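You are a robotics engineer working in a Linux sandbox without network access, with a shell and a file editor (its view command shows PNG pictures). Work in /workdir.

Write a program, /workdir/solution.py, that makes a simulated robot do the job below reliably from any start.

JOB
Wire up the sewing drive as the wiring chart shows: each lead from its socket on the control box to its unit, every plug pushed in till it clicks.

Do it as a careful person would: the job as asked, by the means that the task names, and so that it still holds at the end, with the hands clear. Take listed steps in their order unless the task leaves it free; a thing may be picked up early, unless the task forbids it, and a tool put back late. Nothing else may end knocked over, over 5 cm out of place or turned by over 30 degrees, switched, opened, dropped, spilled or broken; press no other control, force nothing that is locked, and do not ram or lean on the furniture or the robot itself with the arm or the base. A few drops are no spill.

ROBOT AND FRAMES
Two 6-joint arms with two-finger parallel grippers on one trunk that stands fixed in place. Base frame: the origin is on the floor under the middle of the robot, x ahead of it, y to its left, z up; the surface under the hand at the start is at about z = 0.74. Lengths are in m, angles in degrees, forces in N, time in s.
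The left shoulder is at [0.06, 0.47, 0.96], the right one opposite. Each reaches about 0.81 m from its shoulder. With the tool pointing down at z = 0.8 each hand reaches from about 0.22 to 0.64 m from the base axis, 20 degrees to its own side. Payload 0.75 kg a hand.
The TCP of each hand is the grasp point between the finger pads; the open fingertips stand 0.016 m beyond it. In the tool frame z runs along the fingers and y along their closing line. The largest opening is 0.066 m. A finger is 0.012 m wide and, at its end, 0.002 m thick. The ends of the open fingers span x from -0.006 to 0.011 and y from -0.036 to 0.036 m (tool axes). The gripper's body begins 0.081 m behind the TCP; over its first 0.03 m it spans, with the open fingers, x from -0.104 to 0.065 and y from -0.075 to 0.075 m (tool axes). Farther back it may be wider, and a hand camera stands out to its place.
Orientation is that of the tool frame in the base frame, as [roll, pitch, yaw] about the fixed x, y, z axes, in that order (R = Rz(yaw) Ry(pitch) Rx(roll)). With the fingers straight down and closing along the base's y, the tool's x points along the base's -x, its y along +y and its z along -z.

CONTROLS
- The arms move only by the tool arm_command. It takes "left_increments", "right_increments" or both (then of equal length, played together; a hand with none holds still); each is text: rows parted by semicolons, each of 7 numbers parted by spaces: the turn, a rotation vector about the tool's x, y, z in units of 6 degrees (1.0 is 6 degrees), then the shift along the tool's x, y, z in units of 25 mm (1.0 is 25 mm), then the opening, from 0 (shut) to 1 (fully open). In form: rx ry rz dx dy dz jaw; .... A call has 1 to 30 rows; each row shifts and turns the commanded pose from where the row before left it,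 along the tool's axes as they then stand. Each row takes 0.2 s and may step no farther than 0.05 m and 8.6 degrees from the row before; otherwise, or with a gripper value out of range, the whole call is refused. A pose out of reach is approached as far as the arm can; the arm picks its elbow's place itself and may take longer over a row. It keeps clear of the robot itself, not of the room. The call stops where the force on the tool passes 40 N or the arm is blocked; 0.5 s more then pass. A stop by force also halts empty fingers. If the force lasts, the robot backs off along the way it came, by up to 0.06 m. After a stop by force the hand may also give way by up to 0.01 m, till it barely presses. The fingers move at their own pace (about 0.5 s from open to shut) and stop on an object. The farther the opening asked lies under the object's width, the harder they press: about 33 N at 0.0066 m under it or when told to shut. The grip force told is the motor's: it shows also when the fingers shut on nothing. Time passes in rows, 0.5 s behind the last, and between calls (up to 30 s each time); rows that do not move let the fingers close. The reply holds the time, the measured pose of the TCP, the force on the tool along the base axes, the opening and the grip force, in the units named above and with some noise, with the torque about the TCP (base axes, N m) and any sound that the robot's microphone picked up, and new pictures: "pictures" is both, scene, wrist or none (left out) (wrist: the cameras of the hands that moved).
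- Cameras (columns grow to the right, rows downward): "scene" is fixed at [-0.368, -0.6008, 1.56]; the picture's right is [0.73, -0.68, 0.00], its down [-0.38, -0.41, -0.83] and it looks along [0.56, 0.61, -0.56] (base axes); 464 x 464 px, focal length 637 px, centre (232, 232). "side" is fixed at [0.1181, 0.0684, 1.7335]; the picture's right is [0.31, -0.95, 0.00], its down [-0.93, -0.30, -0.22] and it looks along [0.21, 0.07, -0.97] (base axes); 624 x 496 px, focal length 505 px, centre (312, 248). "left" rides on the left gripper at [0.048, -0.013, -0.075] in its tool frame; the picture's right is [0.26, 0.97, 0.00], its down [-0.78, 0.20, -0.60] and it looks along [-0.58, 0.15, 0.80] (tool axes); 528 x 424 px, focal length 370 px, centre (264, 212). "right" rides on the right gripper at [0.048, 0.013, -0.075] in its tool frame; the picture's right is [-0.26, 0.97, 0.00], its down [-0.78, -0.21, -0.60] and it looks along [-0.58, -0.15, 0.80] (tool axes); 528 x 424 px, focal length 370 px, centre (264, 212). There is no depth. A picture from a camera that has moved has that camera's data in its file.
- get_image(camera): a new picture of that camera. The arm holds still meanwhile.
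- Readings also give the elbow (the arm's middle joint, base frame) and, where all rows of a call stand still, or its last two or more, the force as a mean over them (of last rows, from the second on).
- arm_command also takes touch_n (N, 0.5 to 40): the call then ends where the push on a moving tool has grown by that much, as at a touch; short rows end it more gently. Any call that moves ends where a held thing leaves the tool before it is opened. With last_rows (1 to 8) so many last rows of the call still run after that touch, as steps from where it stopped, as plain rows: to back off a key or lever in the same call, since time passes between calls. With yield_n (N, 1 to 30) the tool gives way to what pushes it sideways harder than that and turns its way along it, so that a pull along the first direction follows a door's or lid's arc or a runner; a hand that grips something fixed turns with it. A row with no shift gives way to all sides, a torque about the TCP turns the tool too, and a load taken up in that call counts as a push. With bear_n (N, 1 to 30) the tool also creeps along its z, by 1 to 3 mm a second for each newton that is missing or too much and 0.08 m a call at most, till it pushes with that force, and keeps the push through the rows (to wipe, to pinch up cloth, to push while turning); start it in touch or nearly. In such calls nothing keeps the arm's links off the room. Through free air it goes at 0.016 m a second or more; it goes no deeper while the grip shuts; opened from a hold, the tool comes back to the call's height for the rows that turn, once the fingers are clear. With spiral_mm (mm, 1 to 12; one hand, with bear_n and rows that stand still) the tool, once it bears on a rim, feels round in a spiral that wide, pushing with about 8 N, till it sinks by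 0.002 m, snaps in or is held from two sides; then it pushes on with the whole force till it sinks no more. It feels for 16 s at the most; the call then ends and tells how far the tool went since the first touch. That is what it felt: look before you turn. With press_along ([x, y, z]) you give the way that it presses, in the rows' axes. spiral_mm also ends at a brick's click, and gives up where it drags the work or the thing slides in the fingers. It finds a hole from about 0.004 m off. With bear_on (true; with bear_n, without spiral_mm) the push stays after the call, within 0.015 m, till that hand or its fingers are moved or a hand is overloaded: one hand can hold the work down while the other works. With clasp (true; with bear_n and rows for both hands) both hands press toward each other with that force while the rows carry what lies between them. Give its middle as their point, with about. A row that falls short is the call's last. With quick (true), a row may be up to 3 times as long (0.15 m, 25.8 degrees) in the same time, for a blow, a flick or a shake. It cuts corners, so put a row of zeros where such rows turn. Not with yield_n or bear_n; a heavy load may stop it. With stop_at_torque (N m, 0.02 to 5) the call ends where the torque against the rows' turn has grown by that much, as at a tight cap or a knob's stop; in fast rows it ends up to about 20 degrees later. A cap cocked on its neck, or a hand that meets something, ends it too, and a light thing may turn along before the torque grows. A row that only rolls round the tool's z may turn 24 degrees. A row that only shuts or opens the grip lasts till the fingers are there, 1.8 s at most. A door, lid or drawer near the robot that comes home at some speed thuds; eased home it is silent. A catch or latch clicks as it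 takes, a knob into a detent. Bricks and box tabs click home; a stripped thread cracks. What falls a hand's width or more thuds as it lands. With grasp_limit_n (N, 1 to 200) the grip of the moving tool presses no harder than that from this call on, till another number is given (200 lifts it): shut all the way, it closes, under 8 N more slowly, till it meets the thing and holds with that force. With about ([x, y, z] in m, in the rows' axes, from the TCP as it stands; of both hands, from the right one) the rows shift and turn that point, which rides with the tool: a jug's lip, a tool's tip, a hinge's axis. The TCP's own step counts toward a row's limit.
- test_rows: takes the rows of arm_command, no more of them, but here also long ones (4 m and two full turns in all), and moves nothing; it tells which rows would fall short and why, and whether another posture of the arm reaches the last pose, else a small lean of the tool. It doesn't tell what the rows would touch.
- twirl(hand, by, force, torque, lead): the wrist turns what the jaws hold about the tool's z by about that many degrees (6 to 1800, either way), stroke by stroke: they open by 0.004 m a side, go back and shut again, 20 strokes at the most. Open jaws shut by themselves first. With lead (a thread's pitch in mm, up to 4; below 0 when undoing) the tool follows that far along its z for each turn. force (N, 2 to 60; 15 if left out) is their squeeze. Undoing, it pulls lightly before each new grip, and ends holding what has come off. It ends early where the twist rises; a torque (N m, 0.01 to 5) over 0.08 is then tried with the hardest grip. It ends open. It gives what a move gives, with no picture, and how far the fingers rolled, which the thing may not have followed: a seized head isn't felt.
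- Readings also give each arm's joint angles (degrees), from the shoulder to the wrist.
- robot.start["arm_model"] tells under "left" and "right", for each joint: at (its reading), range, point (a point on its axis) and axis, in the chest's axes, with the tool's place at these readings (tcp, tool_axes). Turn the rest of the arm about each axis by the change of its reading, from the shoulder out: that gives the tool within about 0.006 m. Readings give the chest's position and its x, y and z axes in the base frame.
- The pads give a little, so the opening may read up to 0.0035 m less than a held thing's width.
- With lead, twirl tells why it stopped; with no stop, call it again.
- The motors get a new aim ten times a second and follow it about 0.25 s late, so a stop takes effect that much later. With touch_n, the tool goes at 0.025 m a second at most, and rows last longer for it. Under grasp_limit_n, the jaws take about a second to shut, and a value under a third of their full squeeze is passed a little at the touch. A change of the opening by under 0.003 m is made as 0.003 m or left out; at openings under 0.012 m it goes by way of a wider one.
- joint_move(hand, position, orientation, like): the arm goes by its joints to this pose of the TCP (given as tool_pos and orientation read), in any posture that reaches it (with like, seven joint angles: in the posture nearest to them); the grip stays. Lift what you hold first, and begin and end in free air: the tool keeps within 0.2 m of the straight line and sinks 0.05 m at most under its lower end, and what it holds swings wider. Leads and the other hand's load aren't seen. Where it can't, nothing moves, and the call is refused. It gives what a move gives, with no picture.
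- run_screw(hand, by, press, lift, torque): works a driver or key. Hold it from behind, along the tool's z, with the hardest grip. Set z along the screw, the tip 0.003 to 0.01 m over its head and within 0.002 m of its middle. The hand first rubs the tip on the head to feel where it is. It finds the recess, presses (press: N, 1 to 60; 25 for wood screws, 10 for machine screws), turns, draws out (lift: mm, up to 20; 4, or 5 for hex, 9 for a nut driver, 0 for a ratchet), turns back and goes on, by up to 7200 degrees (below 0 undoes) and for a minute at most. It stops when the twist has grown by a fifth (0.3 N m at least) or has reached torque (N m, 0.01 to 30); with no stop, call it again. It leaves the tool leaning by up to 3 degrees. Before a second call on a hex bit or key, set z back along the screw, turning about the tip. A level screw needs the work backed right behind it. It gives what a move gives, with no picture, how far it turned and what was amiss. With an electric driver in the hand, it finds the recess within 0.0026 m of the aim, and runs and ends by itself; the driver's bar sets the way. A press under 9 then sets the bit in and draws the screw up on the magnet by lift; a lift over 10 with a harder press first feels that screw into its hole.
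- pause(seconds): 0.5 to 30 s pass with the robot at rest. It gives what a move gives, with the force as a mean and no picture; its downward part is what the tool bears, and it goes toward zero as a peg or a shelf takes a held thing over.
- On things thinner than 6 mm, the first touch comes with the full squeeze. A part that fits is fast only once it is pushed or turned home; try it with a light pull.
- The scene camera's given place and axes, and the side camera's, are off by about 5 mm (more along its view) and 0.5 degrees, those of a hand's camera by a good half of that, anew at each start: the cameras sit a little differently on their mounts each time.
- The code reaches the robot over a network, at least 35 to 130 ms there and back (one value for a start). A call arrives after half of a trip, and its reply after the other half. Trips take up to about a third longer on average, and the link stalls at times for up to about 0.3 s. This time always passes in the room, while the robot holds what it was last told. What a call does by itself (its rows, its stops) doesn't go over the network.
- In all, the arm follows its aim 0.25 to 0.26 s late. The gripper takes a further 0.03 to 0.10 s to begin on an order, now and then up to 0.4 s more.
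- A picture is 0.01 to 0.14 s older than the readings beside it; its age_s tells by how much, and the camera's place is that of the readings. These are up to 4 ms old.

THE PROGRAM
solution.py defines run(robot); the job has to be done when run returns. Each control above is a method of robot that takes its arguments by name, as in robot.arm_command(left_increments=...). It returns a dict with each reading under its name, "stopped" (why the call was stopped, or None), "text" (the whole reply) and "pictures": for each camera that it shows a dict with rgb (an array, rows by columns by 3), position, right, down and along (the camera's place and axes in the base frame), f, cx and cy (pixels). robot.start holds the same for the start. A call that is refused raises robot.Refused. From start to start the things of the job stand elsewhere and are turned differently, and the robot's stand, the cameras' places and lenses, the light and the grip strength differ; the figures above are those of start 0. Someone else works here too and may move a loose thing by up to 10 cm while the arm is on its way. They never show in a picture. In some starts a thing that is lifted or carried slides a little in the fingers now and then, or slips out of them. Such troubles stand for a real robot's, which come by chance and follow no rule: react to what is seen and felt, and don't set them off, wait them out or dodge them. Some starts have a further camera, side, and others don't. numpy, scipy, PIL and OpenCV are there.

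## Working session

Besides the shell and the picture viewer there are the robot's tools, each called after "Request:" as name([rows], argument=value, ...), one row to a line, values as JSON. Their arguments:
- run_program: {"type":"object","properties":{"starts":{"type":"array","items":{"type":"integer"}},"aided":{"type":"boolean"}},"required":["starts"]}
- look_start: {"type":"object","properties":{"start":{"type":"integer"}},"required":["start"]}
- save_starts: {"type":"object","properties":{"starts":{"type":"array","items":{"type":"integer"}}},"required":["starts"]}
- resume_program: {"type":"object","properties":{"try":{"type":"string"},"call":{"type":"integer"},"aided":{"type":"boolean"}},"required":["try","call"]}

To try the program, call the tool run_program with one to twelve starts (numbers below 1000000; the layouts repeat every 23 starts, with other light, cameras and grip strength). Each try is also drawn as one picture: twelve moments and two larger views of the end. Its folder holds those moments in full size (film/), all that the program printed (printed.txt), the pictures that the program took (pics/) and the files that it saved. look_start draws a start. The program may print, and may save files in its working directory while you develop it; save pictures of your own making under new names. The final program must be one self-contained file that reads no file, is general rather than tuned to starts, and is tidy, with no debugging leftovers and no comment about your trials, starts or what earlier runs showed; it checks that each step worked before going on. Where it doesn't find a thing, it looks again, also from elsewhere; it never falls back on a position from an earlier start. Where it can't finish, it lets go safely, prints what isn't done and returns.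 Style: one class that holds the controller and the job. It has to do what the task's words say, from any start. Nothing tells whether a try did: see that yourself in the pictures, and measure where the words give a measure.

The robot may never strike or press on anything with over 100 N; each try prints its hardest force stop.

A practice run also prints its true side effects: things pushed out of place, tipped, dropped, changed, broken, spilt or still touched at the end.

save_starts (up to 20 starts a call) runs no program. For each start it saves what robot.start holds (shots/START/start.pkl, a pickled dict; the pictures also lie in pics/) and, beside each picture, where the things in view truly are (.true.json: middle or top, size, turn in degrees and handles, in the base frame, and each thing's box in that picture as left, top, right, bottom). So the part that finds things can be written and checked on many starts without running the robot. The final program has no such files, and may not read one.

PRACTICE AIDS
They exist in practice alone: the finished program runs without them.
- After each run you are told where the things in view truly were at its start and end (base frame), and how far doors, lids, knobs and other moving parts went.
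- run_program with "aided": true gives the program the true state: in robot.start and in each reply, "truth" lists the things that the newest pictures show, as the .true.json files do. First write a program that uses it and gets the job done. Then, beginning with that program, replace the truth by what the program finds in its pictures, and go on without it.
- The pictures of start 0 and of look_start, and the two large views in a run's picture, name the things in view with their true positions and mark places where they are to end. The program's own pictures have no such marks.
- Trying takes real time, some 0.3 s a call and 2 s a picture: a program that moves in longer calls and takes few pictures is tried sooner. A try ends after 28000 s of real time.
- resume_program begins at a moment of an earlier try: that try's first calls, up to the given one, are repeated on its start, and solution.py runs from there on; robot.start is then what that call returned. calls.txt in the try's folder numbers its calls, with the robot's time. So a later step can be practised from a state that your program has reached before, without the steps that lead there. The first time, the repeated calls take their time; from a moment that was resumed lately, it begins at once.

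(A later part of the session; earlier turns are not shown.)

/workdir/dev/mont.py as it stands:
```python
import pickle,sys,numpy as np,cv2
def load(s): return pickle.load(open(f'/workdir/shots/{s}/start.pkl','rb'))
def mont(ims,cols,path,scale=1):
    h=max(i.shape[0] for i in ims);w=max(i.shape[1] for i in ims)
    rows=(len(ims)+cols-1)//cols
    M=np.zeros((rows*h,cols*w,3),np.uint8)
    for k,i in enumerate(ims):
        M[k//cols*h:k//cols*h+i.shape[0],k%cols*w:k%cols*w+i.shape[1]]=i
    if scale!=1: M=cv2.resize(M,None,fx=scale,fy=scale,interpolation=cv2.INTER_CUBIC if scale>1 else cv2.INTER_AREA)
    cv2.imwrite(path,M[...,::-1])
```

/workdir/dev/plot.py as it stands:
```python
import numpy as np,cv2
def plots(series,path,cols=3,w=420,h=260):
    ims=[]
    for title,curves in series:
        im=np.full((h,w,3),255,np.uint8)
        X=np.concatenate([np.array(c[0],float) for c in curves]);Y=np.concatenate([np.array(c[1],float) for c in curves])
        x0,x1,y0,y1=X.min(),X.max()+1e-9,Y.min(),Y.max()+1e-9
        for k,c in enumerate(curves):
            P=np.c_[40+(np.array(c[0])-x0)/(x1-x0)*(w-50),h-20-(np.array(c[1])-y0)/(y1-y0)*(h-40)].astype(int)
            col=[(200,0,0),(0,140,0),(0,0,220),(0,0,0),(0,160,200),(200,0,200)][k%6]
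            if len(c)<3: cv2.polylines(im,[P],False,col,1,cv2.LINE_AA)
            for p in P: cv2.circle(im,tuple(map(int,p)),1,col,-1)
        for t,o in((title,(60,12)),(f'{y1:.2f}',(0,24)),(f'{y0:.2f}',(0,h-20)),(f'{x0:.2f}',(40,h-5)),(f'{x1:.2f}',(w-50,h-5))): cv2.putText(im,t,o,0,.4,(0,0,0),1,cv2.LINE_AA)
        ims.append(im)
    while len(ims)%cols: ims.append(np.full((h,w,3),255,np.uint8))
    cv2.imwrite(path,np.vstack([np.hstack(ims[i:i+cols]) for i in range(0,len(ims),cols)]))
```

View /workdir/v/a.png

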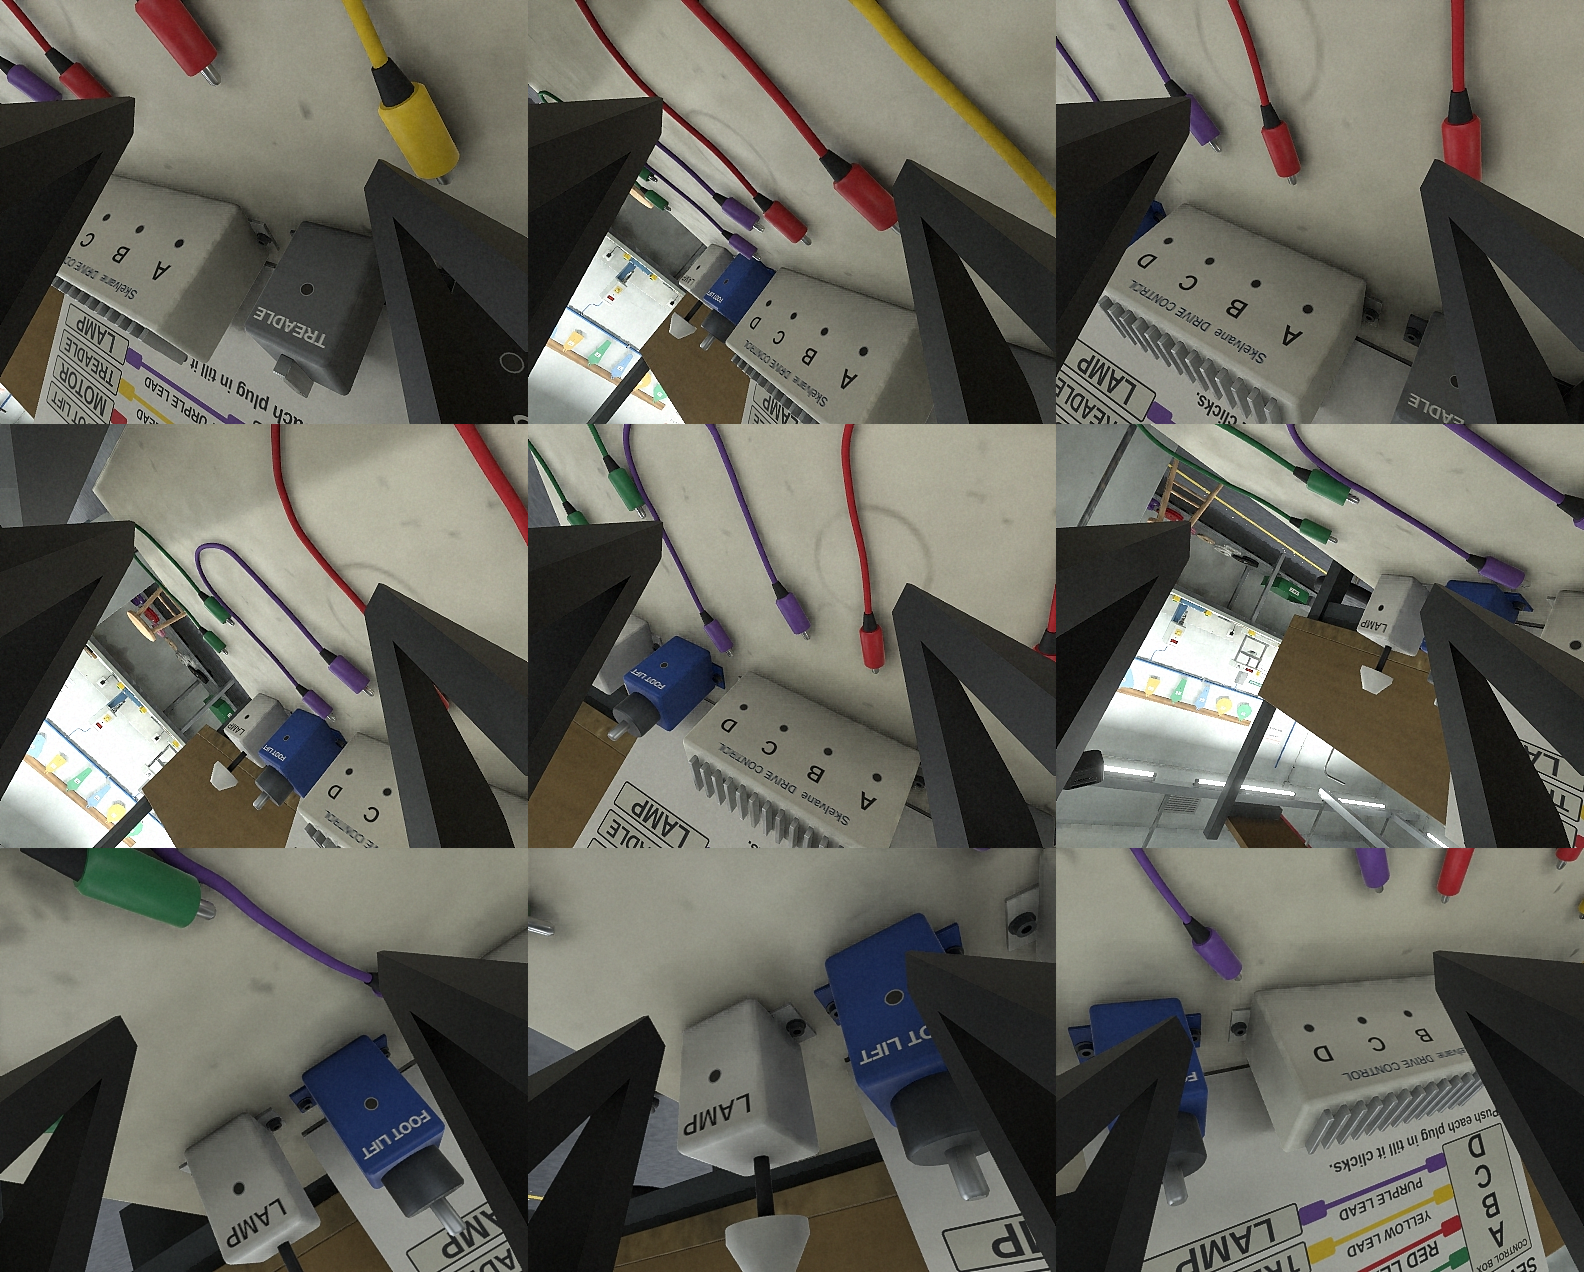

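```bash
cd /workdir/dev; cat > sfm.py <<'E'
import pickle,sys,numpy as np,cv2,json
from scipy.spatial.transform import Rotation as Rot
from scipy.optimize import least_squares
import scipy.sparse as sp
from base import *
np.set_printoptions(suppress=True,linewidth=200,precision=2)
def camR(c): return Rot.from_matrix(np.array([c['right'],c['down'],c['along']]).T).as_matrix()
def fingermask(ims):
    g=np.array([cv2.GaussianBlur(i.max(2),(0,0),1.5) for i in ims]); m=np.percentile(g,85,axis=0)<75
    return cv2.dilate(m.astype(np.uint8),np.ones((13,13),np.uint8))
def solve(run):
    L=[l for l in pickle.load(open(f'../runs/{run}/log.pkl','rb')) if l[1] in('left','right')]
    C=[l[2]['pictures'][l[1]] for l in L]
    M={h:fingermask([c['rgb'] for c,l in zip(C,L) if l[1]==h]) for h in('left','right')}
    sift=cv2.SIFT_create(3000,contrastThreshold=.015)
    F=[]
    for c,l in zip(C,L):
        g=cv2.cvtColor(c['rgb'],cv2.COLOR_RGB2GRAY)
        k,d=sift.detectAndCompute(g,(1-M[l[1]])*255)
        d=np.sqrt(d/d.sum(1,keepdims=True))
        F.append((np.array([p.pt for p in k])+.25,d.astype(np.float32)))
    f=C[0]['f'];Km=np.array([[f,0,264],[0,f,212],[0,0,1]])
    Rs=np.array([camR(c) for c in C]);Ps=np.array([c['position'] for c in C])
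    par={}
    def find(a):
        while par.setdefault(a,a)!=a: a=par[a]
        return a
    bf=cv2.BFMatcher()
    for i in range(len(C)):
        for j in range(i):
            m=[a for a,b in bf.knnMatch(F[i][1],F[j][1],k=2) if a.distance<.75*b.distance]
            if len(m)<15: continue
            a=F[i][0][[x.queryIdx for x in m]];b=F[j][0][[x.trainIdx for x in m]]
            E,inl=cv2.findEssentialMat(a,b,Km,cv2.RANSAC,.999,.8)
            if inl is None or inl.sum()<15: continue
            for x,o in zip(m,inl.ravel()):
                if o: par[find((i,x.queryIdx))]=find((j,x.trainIdx))
    T={}
    for a in list(par): T.setdefault(find(a),[]).append(a)
    T=[t for t in T.values() if len(t)>=3 and len({a[0] for a in t})==len(t)]
    X=[];obs=[]
    for t in T:
        A=np.zeros((3,3));bb=np.zeros(3);D=[]
        for i,k in t:
            d=Rs[i]@np.r_[(F[i][0][k]-[264,212])/f,1];d/=np.linalg.norm(d);D.append(d)
            Q=np.eye(3)-np.outer(d,d);A+=Q;bb+=Q@Ps[i]
        if np.linalg.eigvalsh(A)[0]<.02: continue
        x=np.linalg.solve(A,bb)
        if not(.2<x[0]<.9 and .68<x[2]<1.1): continue
        for i,k in t: obs.append((i,len(X),*F[i][0][k]))
        X.append(x)
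    obs=np.array(obs);X=np.array(X);n=len(C)
    print(len(X),len(obs),np.bincount(obs[:,0].astype(int),minlength=n))
    dc=np.zeros((n,6))
    for it,sc in enumerate([20,10,5,3,2,1,1,1]+[.6]*20):
        ci=obs[:,0].astype(int);pi=obs[:,1].astype(int)
        R=Rot.from_rotvec(dc[:,:3]).as_matrix()@Rs;P=Ps+dc[:,3:]
        v=X[pi]-P[ci];u=np.einsum('nji,nj->ni',R[ci],v)
        r=u[:,:2]/u[:,2:]*f+[264,212]-obs[:,2:]
        w=1/np.sqrt(1+(r**2).sum(1)/sc**2)/.4
        Ju=np.zeros((len(u),2,3));Ju[:,0,0]=Ju[:,1,1]=f/u[:,2];Ju[:,:,2]=-f*u[:,:2]/u[:,2:]**2
        Jx=np.einsum('nab,ncb->nac',Ju,R[ci])*w[:,None,None]
        Jr=np.cross(Jx,v[:,None,:])
        rows=np.arange(2*len(u)).reshape(-1,2,1)+np.zeros((1,1,9),int)
        cols=np.concatenate([ci[:,None]*6+np.arange(6),6*n+pi[:,None]*3+np.arange(3)],1)[:,None,:]+np.zeros((1,2,1),int)
        J=sp.csr_matrix((np.concatenate([Jr,-Jx,Jx],2).ravel(),(rows.ravel(),cols.ravel())),shape=(2*len(u),6*n+3*len(X)))
        pw=np.r_[np.tile([1/.07**2]*3+[1/.01**2]*3,n),np.full(3*len(X),10.)]
        g=J.T@(r*w[:,None]).ravel();g[:6*n]+=pw[:6*n]*dc.ravel()
        import scipy.sparse.linalg as sl
        d=-sl.spsolve((J.T@J+sp.diags(pw)).tocsc(),g)
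        dd=d[:6*n].reshape(n,6)
        dc[:,:3]=(Rot.from_rotvec(dd[:,:3])*Rot.from_rotvec(dc[:,:3])).as_rotvec();dc[:,3:]+=dd[:,3:];X+=d[6*n:].reshape(-1,3)
    e=np.linalg.norm(r,axis=1);print('median err',np.median(e),(e<1).mean())
    R=Rot.from_rotvec(dc[:,:3]).as_matrix()@Rs;P=Ps+dc[:,3:]
    cnt=np.bincount(ci[e<1],minlength=n)
    pickle.dump((L,R,P,X,obs[e<1],cnt),open(f'sfm_{run}.pkl','wb'))
    return L,dc,cnt
if __name__=='__main__':
    for run in sys.argv[1:]:
        L,dc,cnt=solve(run)
        if run==sys.argv[1]:
          for l,d,c in zip(L,dc,cnt): print(l[1][0],c,np.degrees(d[:3]),d[3:]*1e3)
E
time python3 sfm.py 006_start0 006_start5 006_start3
```

```text
579 2997 [ 69  69  62  24  99  78  93  48  73  65  51  36  63  64  53 109 134  41  21  16  56  13  67  52  40  32  86  89  38  61  55  53  41  87  93  33 115  95 115  62 142  37 119 148]
median err 0.22736888392917262 0.8248248248248248
l 50 [ 1.21  1.45 -3.58] [-3.16 -1.26 -4.1 ]
l 60 [ 0.73  0.2  -3.04] [-1.06 -2.91 -3.14]
l 52 [ 2.11  1.54 -3.32] [-2.66 -1.49 -4.71]
l 18 [ 1.38  1.71 -4.04] [-4.56  0.16 -3.89]
l 80 [ 1.49  0.62 -2.99] [-3.26 -0.89 -3.61]
l 63 [ 1.09  0.39 -3.06] [-2.45 -2.07 -3.21]
l 78 [ 2.06  0.61 -2.81] [-1.04  0.95 -3.83]
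l 39 [ 1.75  0.53 -3.02] [-2.78  0.41 -3.17]
l 62 [ 0.85  0.38 -3.37] [-2.87 -0.18 -1.85]
l 56 [ 1.47 -1.26 -2.21] [ 0.46  0.36 -1.65]
l 45 [ 1.74 -0.16 -3.4 ] [-4.74  0.1  -4.51]
l 25 [ 1.92  1.21 -3.88] [-6.33  1.82 -3.06]
l 53 [ 1.55  1.03 -3.92] [-6.66  0.56 -3.56]
l 47 [ 2.16 -0.02 -2.64] [-2.89 -1.67 -3.81]
l 44 [ 1.92 -0.84 -2.51] [-3.78  0.05 -4.35]
l 92 [ 0.07  0.19 -3.74] [-7.99 -7.31 -0.26]
l 119 [ 0.09 -0.52 -3.15] [-6.15 -4.73 -0.62]
l 33 [ 1.43  0.62 -3.82] [-7.6  -6.5  -3.96]
l 16 [-0.   -0.71 -2.69] [-10.79 -16.27  -2.98]
l 9 [ 0.5  -1.58 -4.82] [ 2.44 -4.53 -7.26]
l 42 [ 1.22 -1.   -2.16] [-3.68 -3.69  1.23]
l 8 [ 2.44  0.62 -3.72] [-5.3  -4.5   7.11]
r 61 [1.25 0.25 0.45] [4.02 1.   4.93]
r 45 [1.28 0.19 0.71] [5.73 0.4  2.93]
r 28 [1.28 0.48 0.45] [2.48 0.77 3.87]
r 22 [1.37 0.36 0.22] [0.7  0.9  3.89]
r 74 [ 0.77 -0.8  -0.47] [5.91 0.42 3.35]
r 78 [ 0.76 -0.71 -0.57] [5.29 1.76 3.96]
r 21 [ 0.25 -3.01 -1.27] [ 6.9   4.02 -6.69]
r 51 [1.3  0.65 0.7 ] [5.28 1.22 4.49]
r 48 [1.42 0.13 0.6 ] [5.17 0.94 1.49]
r 38 [ 1.06 -0.49 -0.18] [3.24 3.2  2.49]
r 31 [ 0.77 -0.63 -0.53] [5.31 2.28 4.3 ]
r 77 [ 1.31 -0.1   0.18] [4.97 2.75 2.16]
r 75 [ 0.85 -0.75 -0.41] [4.2  2.97 3.92]
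r 21 [1.28 0.08 0.01] [2.3  2.4  1.82]
r 97 [1.3  0.07 0.72] [5.56 2.26 2.34]
r 79 [1.39 0.24 0.38] [1.44 3.03 3.02]
r 95 [ 1.2  -0.35 -0.04] [4.91 3.37 4.14]
r 48 [1.35 1.02 0.69] [-0.66  3.22  4.71]
r 130 [1.4  0.57 0.65] [0.5  4.46 4.17]
r 34 [ 1.3  -0.24  0.36] [4.57 2.82 0.37]
r 101 [ 1.32 -0.05  0.62] [5.26 4.47 1.  ]
r 127 [ 1.33 -0.02  0.5 ] [3.75 5.04 2.52]
932 4871 [116  60 100  32  95 126 112  95 110 103  83  61 114 140 150 176 188  88  65  58 126  48 156 148 120  55  89 124  81 178 114 128 120  98  95  65 202 151 120 108 104 108 138 123]
median err 0.2364930263340321 0.8326832272633956
991 5080 [133 145 137  66 147 137 145 123 125  91  90  65 107 130 104 172 166  98  43  51  87  31  80  82  80  53 107 127  41  98 114 135 136 132 111  88 160 201 171 118 177 103 178 195]
median err 0.20652704430865193 0.8773622047244094
real	3m43.628s
user	3m46.628s
sys	0m3.116s
```

```bash
cd /workdir/dev; cat > fitm.py <<'E'
from sfm import *
from plot import plots
from mont import load
def prep(run):
    L,R,P,X,obs,cnt=pickle.load(open(f'sfm_{run}.pkl','rb'))
    st=load(int(run.split('start')[1])); K={h:Kin(st,h) for h in('left','right')}
    D=[];prev={}
    for l,Rc,Pc,n in zip(L,R,P,cnt):
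        h=l[1];c=l[2]['pictures'][h];r=l[3]
        p=np.array(r[h+'_tool_pos']);Rt=rpy(r[h+'_orientation'])
        q=K[h].q(r,h)
        Rm=Rt.T@camR(c);pm=Rt.T@(c['position']-p)
        dq=q-prev.get(h,q);prev[h]=q
        D.append(dict(h=h,q=q,dq=dq,Rm=Rm,pm=pm,R=Rc,P=Pc,n=n,p=p,Rt=Rt))
    return K,D
def grav(K,q):
    p,R,J=K.fk(q,True)
    g=np.array([0,0,-1.]);t=np.zeros(6)
    Rr=np.eye(3);tt=np.zeros(3);P=[];W=[]
    for i in range(6):
        P.append(Rr@K.pt[i]+tt);W.append(Rr@K.ax[i])
        Ri=Rot.from_rotvec(K.ax[i]*(q[i]-K.q0[i])).as_matrix()
        tt=Rr@(K.pt[i]-Ri@K.pt[i])+tt;Rr=Rr@Ri
    ms=[(1,(P[1]+P[2])/2,.8),(2,(P[2]+P[4])/2,.75),(5,p-.11*R[:,2]-.01*R[:,0],.8)]
    for k,c,m in ms:
        for i in range(k+1): t[i]+=np.cross(c-P[i],g*m*9.81)@W[i]
    return t
if __name__=='__main__':
  S=[]
  for run in sys.argv[1:]:
    K,D=prep(run);D=[d for d in D if d['n']>=40]
    for d in D: d['g']=grav(K[d['h']],d['q'])
    def res(x,full=False):
        G=Rot.from_rotvec(x[:3]).as_matrix();out=[];J_=[]
        for d in D:
            y=x[7:25] if d['h']=='left' else x[25:43]
            p,R,J=K[d['h']].fk(d['q']+y[:6]+y[12:18]*d['g'],True)
            Rc=R@Rot.from_rotvec(y[6:9]).as_matrix()@d['Rm'];Pc=p+R@(d['pm']+y[9:12])
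            c=np.array([.5,0,.78]);Pt=G@(d['P']-c)*(1+x[6])+c+x[3:6]
            w=Rot.from_matrix(G@d['R']@Rc.T).as_rotvec()
            e=np.r_[Pt-Pc+np.cross(w,p-Pc),w];out.append(e)
            J_.append(np.linalg.solve(J,e))
        if full: return np.array(out),np.array(J_)
        pr=np.tile([.05]*6+[.005]*3+[.003]*3+[.05]*6,2)
        return np.r_[(np.array(out)/([.001]*3+[.004]*3)).ravel(),x[7:]/pr]
    x=least_squares(res,np.zeros(43),x_scale=.01,max_nfev=8).x
    print(run,'gauge',np.degrees(x[:3]),x[3:6]*1e3,x[6])
    E,Q=res(x,True)
    for h,y in(('left',x[7:25]),('right',x[25:])):
        m=np.array([d['h']==h for d in D])
        print(h,'off',np.degrees(y[:6]),'mount',np.degrees(y[6:9]),y[9:12]*1e3,'comp',np.degrees(y[12:]),'rms',E[m,:3].std(0)*1e3,np.degrees(E[m,3:].std(0)),'q',np.degrees(Q[m].std(0)))
    m=np.array([d['h']=='right' for d in D]);g=np.array([d['g'] for d in D]);q=np.array([d['q'] for d in D])
    Q=Q+np.where(m[:,None],x[37:43],x[19:25])*g
    S+=[(f'{run} j{j} vs g',[(g[k,j] if j else q[k,0],np.degrees(Q[k,j]),1) for k in(m,~m)]) for j in range(6)]
  plots(S,'../v/a.png',6,300,220)
E
time python3 fitm.py 006_start0 006_start5 006_start3
```

```text
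006_start0 gauge [ 0.51 -0.53  0.24] [-4.33  8.54  3.47] -0.020797376356652537
left off [ 1.25  0.1   0.05 -4.66  0.14  2.57] mount [-0.32  0.1  -0.04] [-0.87  2.22  0.06] comp [-0.   -0.05 -0.01  0.32 -0.04 -0.67] rms [0.46 0.24 0.6 ] [0.11 0.15 0.09] q [0.09 0.09 0.1  1.04 0.26 1.04]
right off [ 0.42 -0.65  0.54 -0.03 -1.59  0.51] mount [ 0.11  0.19 -0.02] [-2.59  2.76  4.  ] comp [ 0.    0.06 -0.27 -0.31  0.02  0.03] rms [0.38 0.4  0.41] [0.07 0.1  0.08] q [0.05 0.06 0.11 0.36 0.12 0.33]
006_start5 gauge [-0.21 -1.04  0.27] [-5.28 -1.36 -1.39] -0.010461713413632372
left off [ 2.03  1.21 -1.01 -5.68  0.52 -0.94] mount [0.01 0.27 0.03] [ 1.58 -2.98  2.02] comp [-0.   -0.02  0.04  0.13  0.04 -0.57] rms [0.61 0.34 0.66] [0.11 0.1  0.1 ] q [0.11 0.12 0.13 1.   0.17 1.02]
right off [-0.02  0.9  -0.66 -0.76  1.99 -2.45] mount [ 0.    0.09 -0.03] [-1.25  0.22  2.15] comp [-0.   -0.03 -0.05 -0.1  -0.05 -0.58] rms [0.27 0.43 0.52] [0.06 0.08 0.07] q [0.08 0.09 0.08 6.07 0.1  6.05]
006_start3 gauge [-0.04 -0.18 -0.42] [-3.92  1.66  4.87] -0.027931744037631774
left off [ 0.18  0.71 -1.31 -2.43  2.12 -0.11] mount [0.16 0.24 0.  ] [-0.72 -0.35  3.11] comp [-0.   -0.06  0.13 -0.04 -0.06 -2.19] rms [0.57 0.55 0.4 ] [0.16 0.14 0.2 ] q [0.09 0.11 0.13 0.41 0.18 0.3 ]
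right off [ 0.49  0.11 -0.56 -0.38 -0.33  2.73] mount [-0.1   0.12  0.02] [-2.35  0.31  1.61] comp [ 0.    0.01 -0.09  0.63  0.45  0.7 ] rms [0.49 0.52 0.62] [0.13 0.12 0.15] q [0.08 0.11 0.16 2.75 0.15 2.75]
real	0m8.090s
user	0m9.754s
sys	0m0.184s
```

View /workdir/v/a.png

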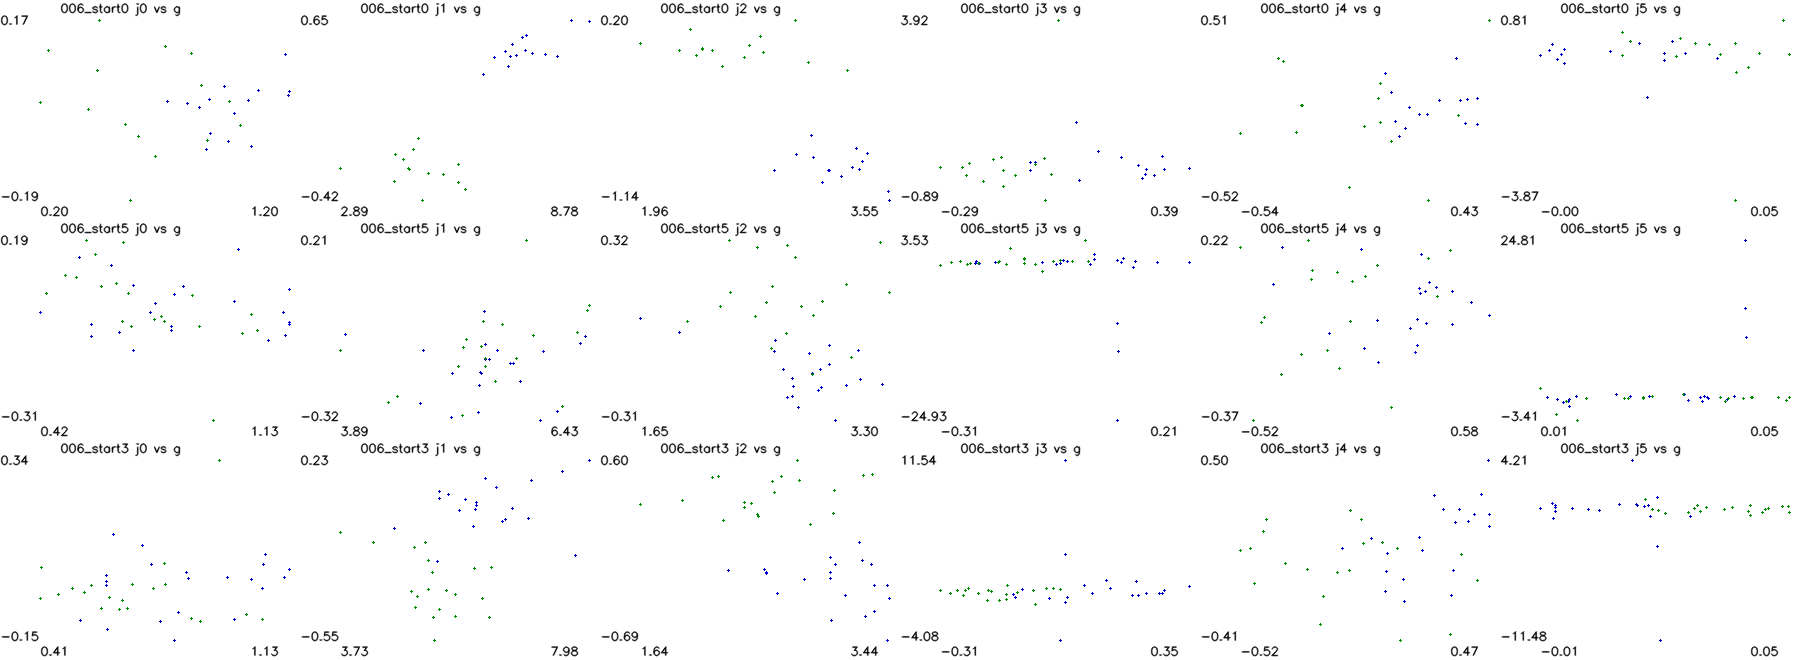

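```bash
cd /workdir
cat > dev/ctl.py <<'E'
import numpy as np, cv2, pickle
from scipy.spatial.transform import Rotation
HANDS = ("left", "right")
SIDE = {"left": 1.0, "right": -1.0}
TABLE = 0.74
JOINTS = [0, 1, 3, 4, 5, 6]
PLAY = np.radians([0.55, 1.45, 0.9, 0.4, 0.4, 0.6])
SAG = np.radians([-0.1, 0.5, 0.0, 0.0, 0.15, 0.0])
def turn(vector): return Rotation.from_rotvec(vector).as_matrix()
def turn_of(matrix): return Rotation.from_matrix(matrix).as_rotvec()
def unit(v): return v / np.linalg.norm(v, axis=-1, keepdims=True)
def attitude(yaw=0.0, lean=0.0, roll=0.0):
    return Rotation.from_euler("yxz", [180.0 - lean, roll, yaw], degrees=True).as_matrix()
def skew(v): return np.array([[0,-v[2],v[1]],[v[2],0,-v[0]],[-v[1],v[0],0]])
class Ctl:
    def __init__(s, robot):
        s.robot=robot; s.now=robot.start; s.arm={}; s.views=[]; s.logf=open('log.txt','w') if hasattr(robot,'arm_command') else None
        o=np.array(s.now['chest position']); A=np.array(s.now['chest axes']).T
        for h in HANDS:
            m=s.now['arm_model'][h]; ax=unit(np.array(m['axis'])[JOINTS]@A.T)
            s.arm[h]=a=dict(zero=np.radians(m['at'])[JOINTS],lim=np.radians(m['range'])[JOINTS],pt=np.array(m['point'])[JOINTS]@A.T+o,ax=ax,K=np.array([skew(v) for v in ax]),
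                tcp=A@m['tcp']+o,axes=turn(turn_of(A@np.array(m['tool_axes']).T)),cal=np.zeros(12),jaw=1.0,centre=SAG.copy())
            a['cmd']=s.read(h)
            p,R=s.fk(h,a['cmd']); c=s.now['pictures'][h]
            a['mount']=(R.T@(c['position']-p),R.T@turn(turn_of(np.array([c['right'],c['down'],c['along']]).T)))
    def log(s,*a):
        if s.logf: print(f"[{s.now['t']:.0f}]",*a,file=s.logf,flush=True)
    def fk(s,h,q,jac=False):
        a=s.arm[h]; d=(q-a['zero'])[:,None,None]
        T=np.eye(3)+np.sin(d)*a['K']+(1-np.cos(d))*(a['K']@a['K'])
        R=np.eye(3);t=np.zeros(3);P=np.empty((6,3));W=np.empty((6,3))
        for i in range(6):
            P[i]=R@a['pt'][i]+t;W[i]=R@a['ax'][i]
            R=R@T[i];t=P[i]-R@a['pt'][i]
        p=R@a['tcp']+t
        if jac: return p,R@a['axes'],np.vstack([np.cross(W,p-P).T,W.T])
        return p,R@a['axes']
    def ik(s,h,p,R,q):
        q=q.copy()
        for i in range(40):
            a,A,J=s.fk(h,q,True)
            e=np.r_[p-a,cv2.Rodrigues(R@A.T)[0].ravel()]
            if np.abs(e).max()<1e-5: return q
            d=np.linalg.solve(J.T@J+1e-7*np.eye(6),J.T@e)
            q+=d*min(1,.3/np.abs(d).max())
        return None
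    def read(s,h):
        q=np.radians(s.now[h+'_joint angles'])[JOINTS]
        r=s.ik(h,np.array(s.now[h+'_tool_pos']),Rotation.from_euler('xyz',s.now[h+'_orientation'],degrees=True).as_matrix(),q)
        return q if r is None else r
    def joints(s,h): return s.read(h)+s.arm[h]['cal'][:6]
    def pose(s,h): return s.fk(h,s.joints(h))
    def send(s,h,path,**k):
        a=s.arm[h]; p,R=s.fk(h,a['cmd']); rows=[]
        for q in path:
            p1,R1=s.fk(h,q)
            rows.append(' '.join(f'{v:.5f}' for v in [*np.degrees(turn_of(R.T@R1))/6,*R.T@(p1-p)/.025,a['jaw']]));p,R=p1,R1
        for i in range(0,len(rows),30):
            before=s.read(h)
            s.now=s.robot.arm_command(**{h+'_increments':'; '.join(rows[i:i+30])},**k)
            extra=[l for l in s.now['text'].split('\n') if not l.startswith(('left_','right_','chest','t:','stops so')) and 'joints allow' not in l]
            if extra: s.log('  !',extra)
            if s.now['stopped'] or 'out of reach' in s.now['text']:
                a['cmd']=s.read(h); a['centre']=SAG.copy(); return False
            a['cmd']=path[min(i+30,len(rows))-1]
        return True
    def line(s,h,q0,p1,R1,step):
        p0,R0=s.fk(h,q0); w=turn_of(R0.T@R1)
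        n=max(1,int(np.ceil(max(np.linalg.norm(p1-p0)/step,np.linalg.norm(w)/np.radians(6.5)))))
        path=[q0]
        for i in range(1,n+1):
            q=s.ik(h,p0+(p1-p0)*i/n,R0@turn(w*i/n),path[-1])
            if q is None: return None
            path.append(q)
        return path
    def move(s,h,p,R,step=.03,tol=None,**k):
        a=s.arm[h]; p=np.array(p,float)
        for it in range(6):
            q0=s.joints(h); path=s.line(h,q0,p,R,step)
            if path is None: s.log('no path',p); return False
            out=[];cmd=a['cmd'];way=np.zeros(6);ref=q0.copy()
            for q in path[1:]:
                go=np.abs(q-ref)>np.radians([.03,.03,.05,.12,.08,.2]); way=np.where(go,np.sign(q-ref),way); ref=np.where(go,q,ref)
                cmd=np.where(go,q-a['cal'][:6]-a['centre']+way*PLAY/2*(1 if it==0 else .85),cmd); out.append(cmd)
            if not s.send(h,out,**k): return False
            q=s.joints(h); moved=(way*(q-q0)>np.radians(.08))|(np.abs(q-q0)>np.radians(1))
            off=s.read(h)-a['cmd']
            a['centre']=np.where(moved,off+way*PLAY/2,a['centre'])
            a['centre']=np.where(~moved&(way!=0),off+way*PLAY/2*.8,a['centre'])
            p1,R1=s.pose(h); e=p1-p
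            s.log(h,'move',it,p.round(4),'err',(e*1e3).round(1),np.degrees(turn_of(R1@R.T)).round(1),'dq',np.degrees(q-path[-1]).round(2),'F',s.now[h+'_contact_force'])
            if tol is None or np.linalg.norm(e)<tol: break
        return True
    def grip(s,h,jaw,**k):
        s.arm[h]['jaw']=jaw; s.send(h,[s.arm[h]['cmd']],**k); s.log(h,'grip',jaw,s.now[h+'_width'],s.now[h+'_finger_force'])
        return s.now[h+'_width']
    def look(s,h,tag=''):
        c=s.robot.get_image(camera=h)['pictures'][h]
        v=dict(hand=h,rgb=c['rgb'],f=c['f'],c=np.array([c['cx'],c['cy']]),tag=tag,t=s.now['t'],pos=c['position'],axes=np.array([c['right'],c['down'],c['along']]).T)
        if h in HANDS:
            m=s.arm[h]['mount']; R=turn(turn_of(v['axes']))@m[1].T
            q=s.ik(h,c['position']-R@m[0],R,s.read(h))
            v.update(q=q,width=s.now[h+'_width'])
        v['all']={k:(s.read(k),s.now[k+'_width']) for k in HANDS}; v['truth']=s.now.get('truth')
        s.views.append(v); return v
    def save(s): pickle.dump((s.robot.start,s.views),open('views.pkl','wb'))
E
cd dev; python3 - <<'E'
from ctl import *
from mont import load
from types import SimpleNamespace as NS
np.set_printoptions(suppress=True,linewidth=200,precision=3)
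c=Ctl(NS(start=load(0)))
print(attitude(0,30,0)); print(attitude(0,0,20)[:,2])
print(c.arm['left']['mount'],c.arm['right']['mount'])
for p,o in [((.3,.3,.95),(0,0,0)),((.3,.1,.95),(0,0,-15)),((.3,.15,.9),(-30,10,0)),((.32,.3,.88),(20,10,0)),((.5,0,.79),(0,30,-15)),((.5,-.05,.79),(0,30,-25)),((.5,.35,.79),(0,20,0)),((.5,.35,.79),(0,30,0)),((.45,.35,.755),(0,30,0)),((.35,.35,.755),(0,30,0)),((.35,.2,.755),(0,30,0))]:
    q=c.ik('left',np.array(p),attitude(*o),np.radians([45,20,90,0,60,45.]))
    print(p,o,None if q is None else np.degrees(q).round())
E
```

```text
[[-0.866  0.     0.5  ]
 [ 0.     1.     0.   ]
 [-0.5    0.    -0.866]]
[ 0.     0.342 -0.94 ]
(array([ 0.048, -0.014, -0.075]), array([[ 0.256, -0.775, -0.577],
       [ 0.967,  0.206,  0.152],
       [ 0.001, -0.597,  0.802]])) (array([ 0.048,  0.013, -0.075]), array([[-0.257, -0.775, -0.578],
       [ 0.967, -0.206, -0.153],
       [-0.001, -0.598,  0.802]]))
(0.3, 0.3, 0.95) (0, 0, 0) [ 35.  -8. 121.   0.  67.  35.]
(0.3, 0.1, 0.95) (0, 0, -15) [53. 11. 98. 11. 59. 48.]
(0.3, 0.15, 0.9) (-30, 10, 0) [ 55.   9. 110.  -5.  51.  28.]
(0.32, 0.3, 0.88) (20, 10, 0) [ 39.  -1. 129. -12.  47.  66.]
(0.5, 0, 0.79) (0, 30, -15) [ 51.  53.  63. -25.  36.  72.]
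(0.5, -0.05, 0.79) (0, 30, -25) [ 53.  58.  55. -20.  31.  73.]
(0.5, 0.35, 0.79) (0, 20, 0) [ 18.  27. 111. -15.  24.  31.]
(0.5, 0.35, 0.79) (0, 30, 0) [ 19.  26. 118. -51.  12.  68.]
(0.45, 0.35, 0.755) (0, 30, 0) [  22.   27.  128. -107.   11.  127.]
(0.35, 0.35, 0.755) (0, 30, 0) [  32.   20.  147. -130.   20.  160.]
(0.35, 0.2, 0.755) (0, 30, 0) [ 55.  28. 125. -72.  25. 121.]
```

```bash
cd /workdir; cat > solution.py <<'E'
import sys,os
sys.path.insert(0,'/workdir/dev')
from ctl import *
SURVEY=[((.30,.36,.97),(-10,-10,0)),((.27,.22,.96),(-35,-10,0)),((.27,.10,.95),(15,-15,-15)),((.31,.0,.92),(30,5,-25)),
 ((.36,.0,.86),(-10,22,-20)),((.36,.13,.88),(25,15,10)),((.34,.20,.85),(-15,15,-10)),((.37,.33,.87),(-40,10,15))]
def run(robot):
    np.set_printoptions(suppress=True,linewidth=200)
    c=Ctl(robot)
    def go(h,p,o,**k):
        g=SIDE[h]; c.move(h,(p[0],g*p[1],p[2]),attitude(g*o[0],o[1],g*o[2]),**k)
    for h in HANDS: go(h,(.28,.40,1.),(0,0,0))
    for h in HANDS:
        for p,o in SURVEY: go(h,p,o); c.look(h,'survey')
        go(h,(.30,.25,.80),(-60,-25,0),tol=.0005)
        for j in (1,.75,.5,.25,0):
            c.grip(h,j); c.look(h,'finger')
        c.grip(h,1)
        go(h,(.28,.40,1.),(0,0,0))
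    c.save()
E
```

```text
(no output)
```

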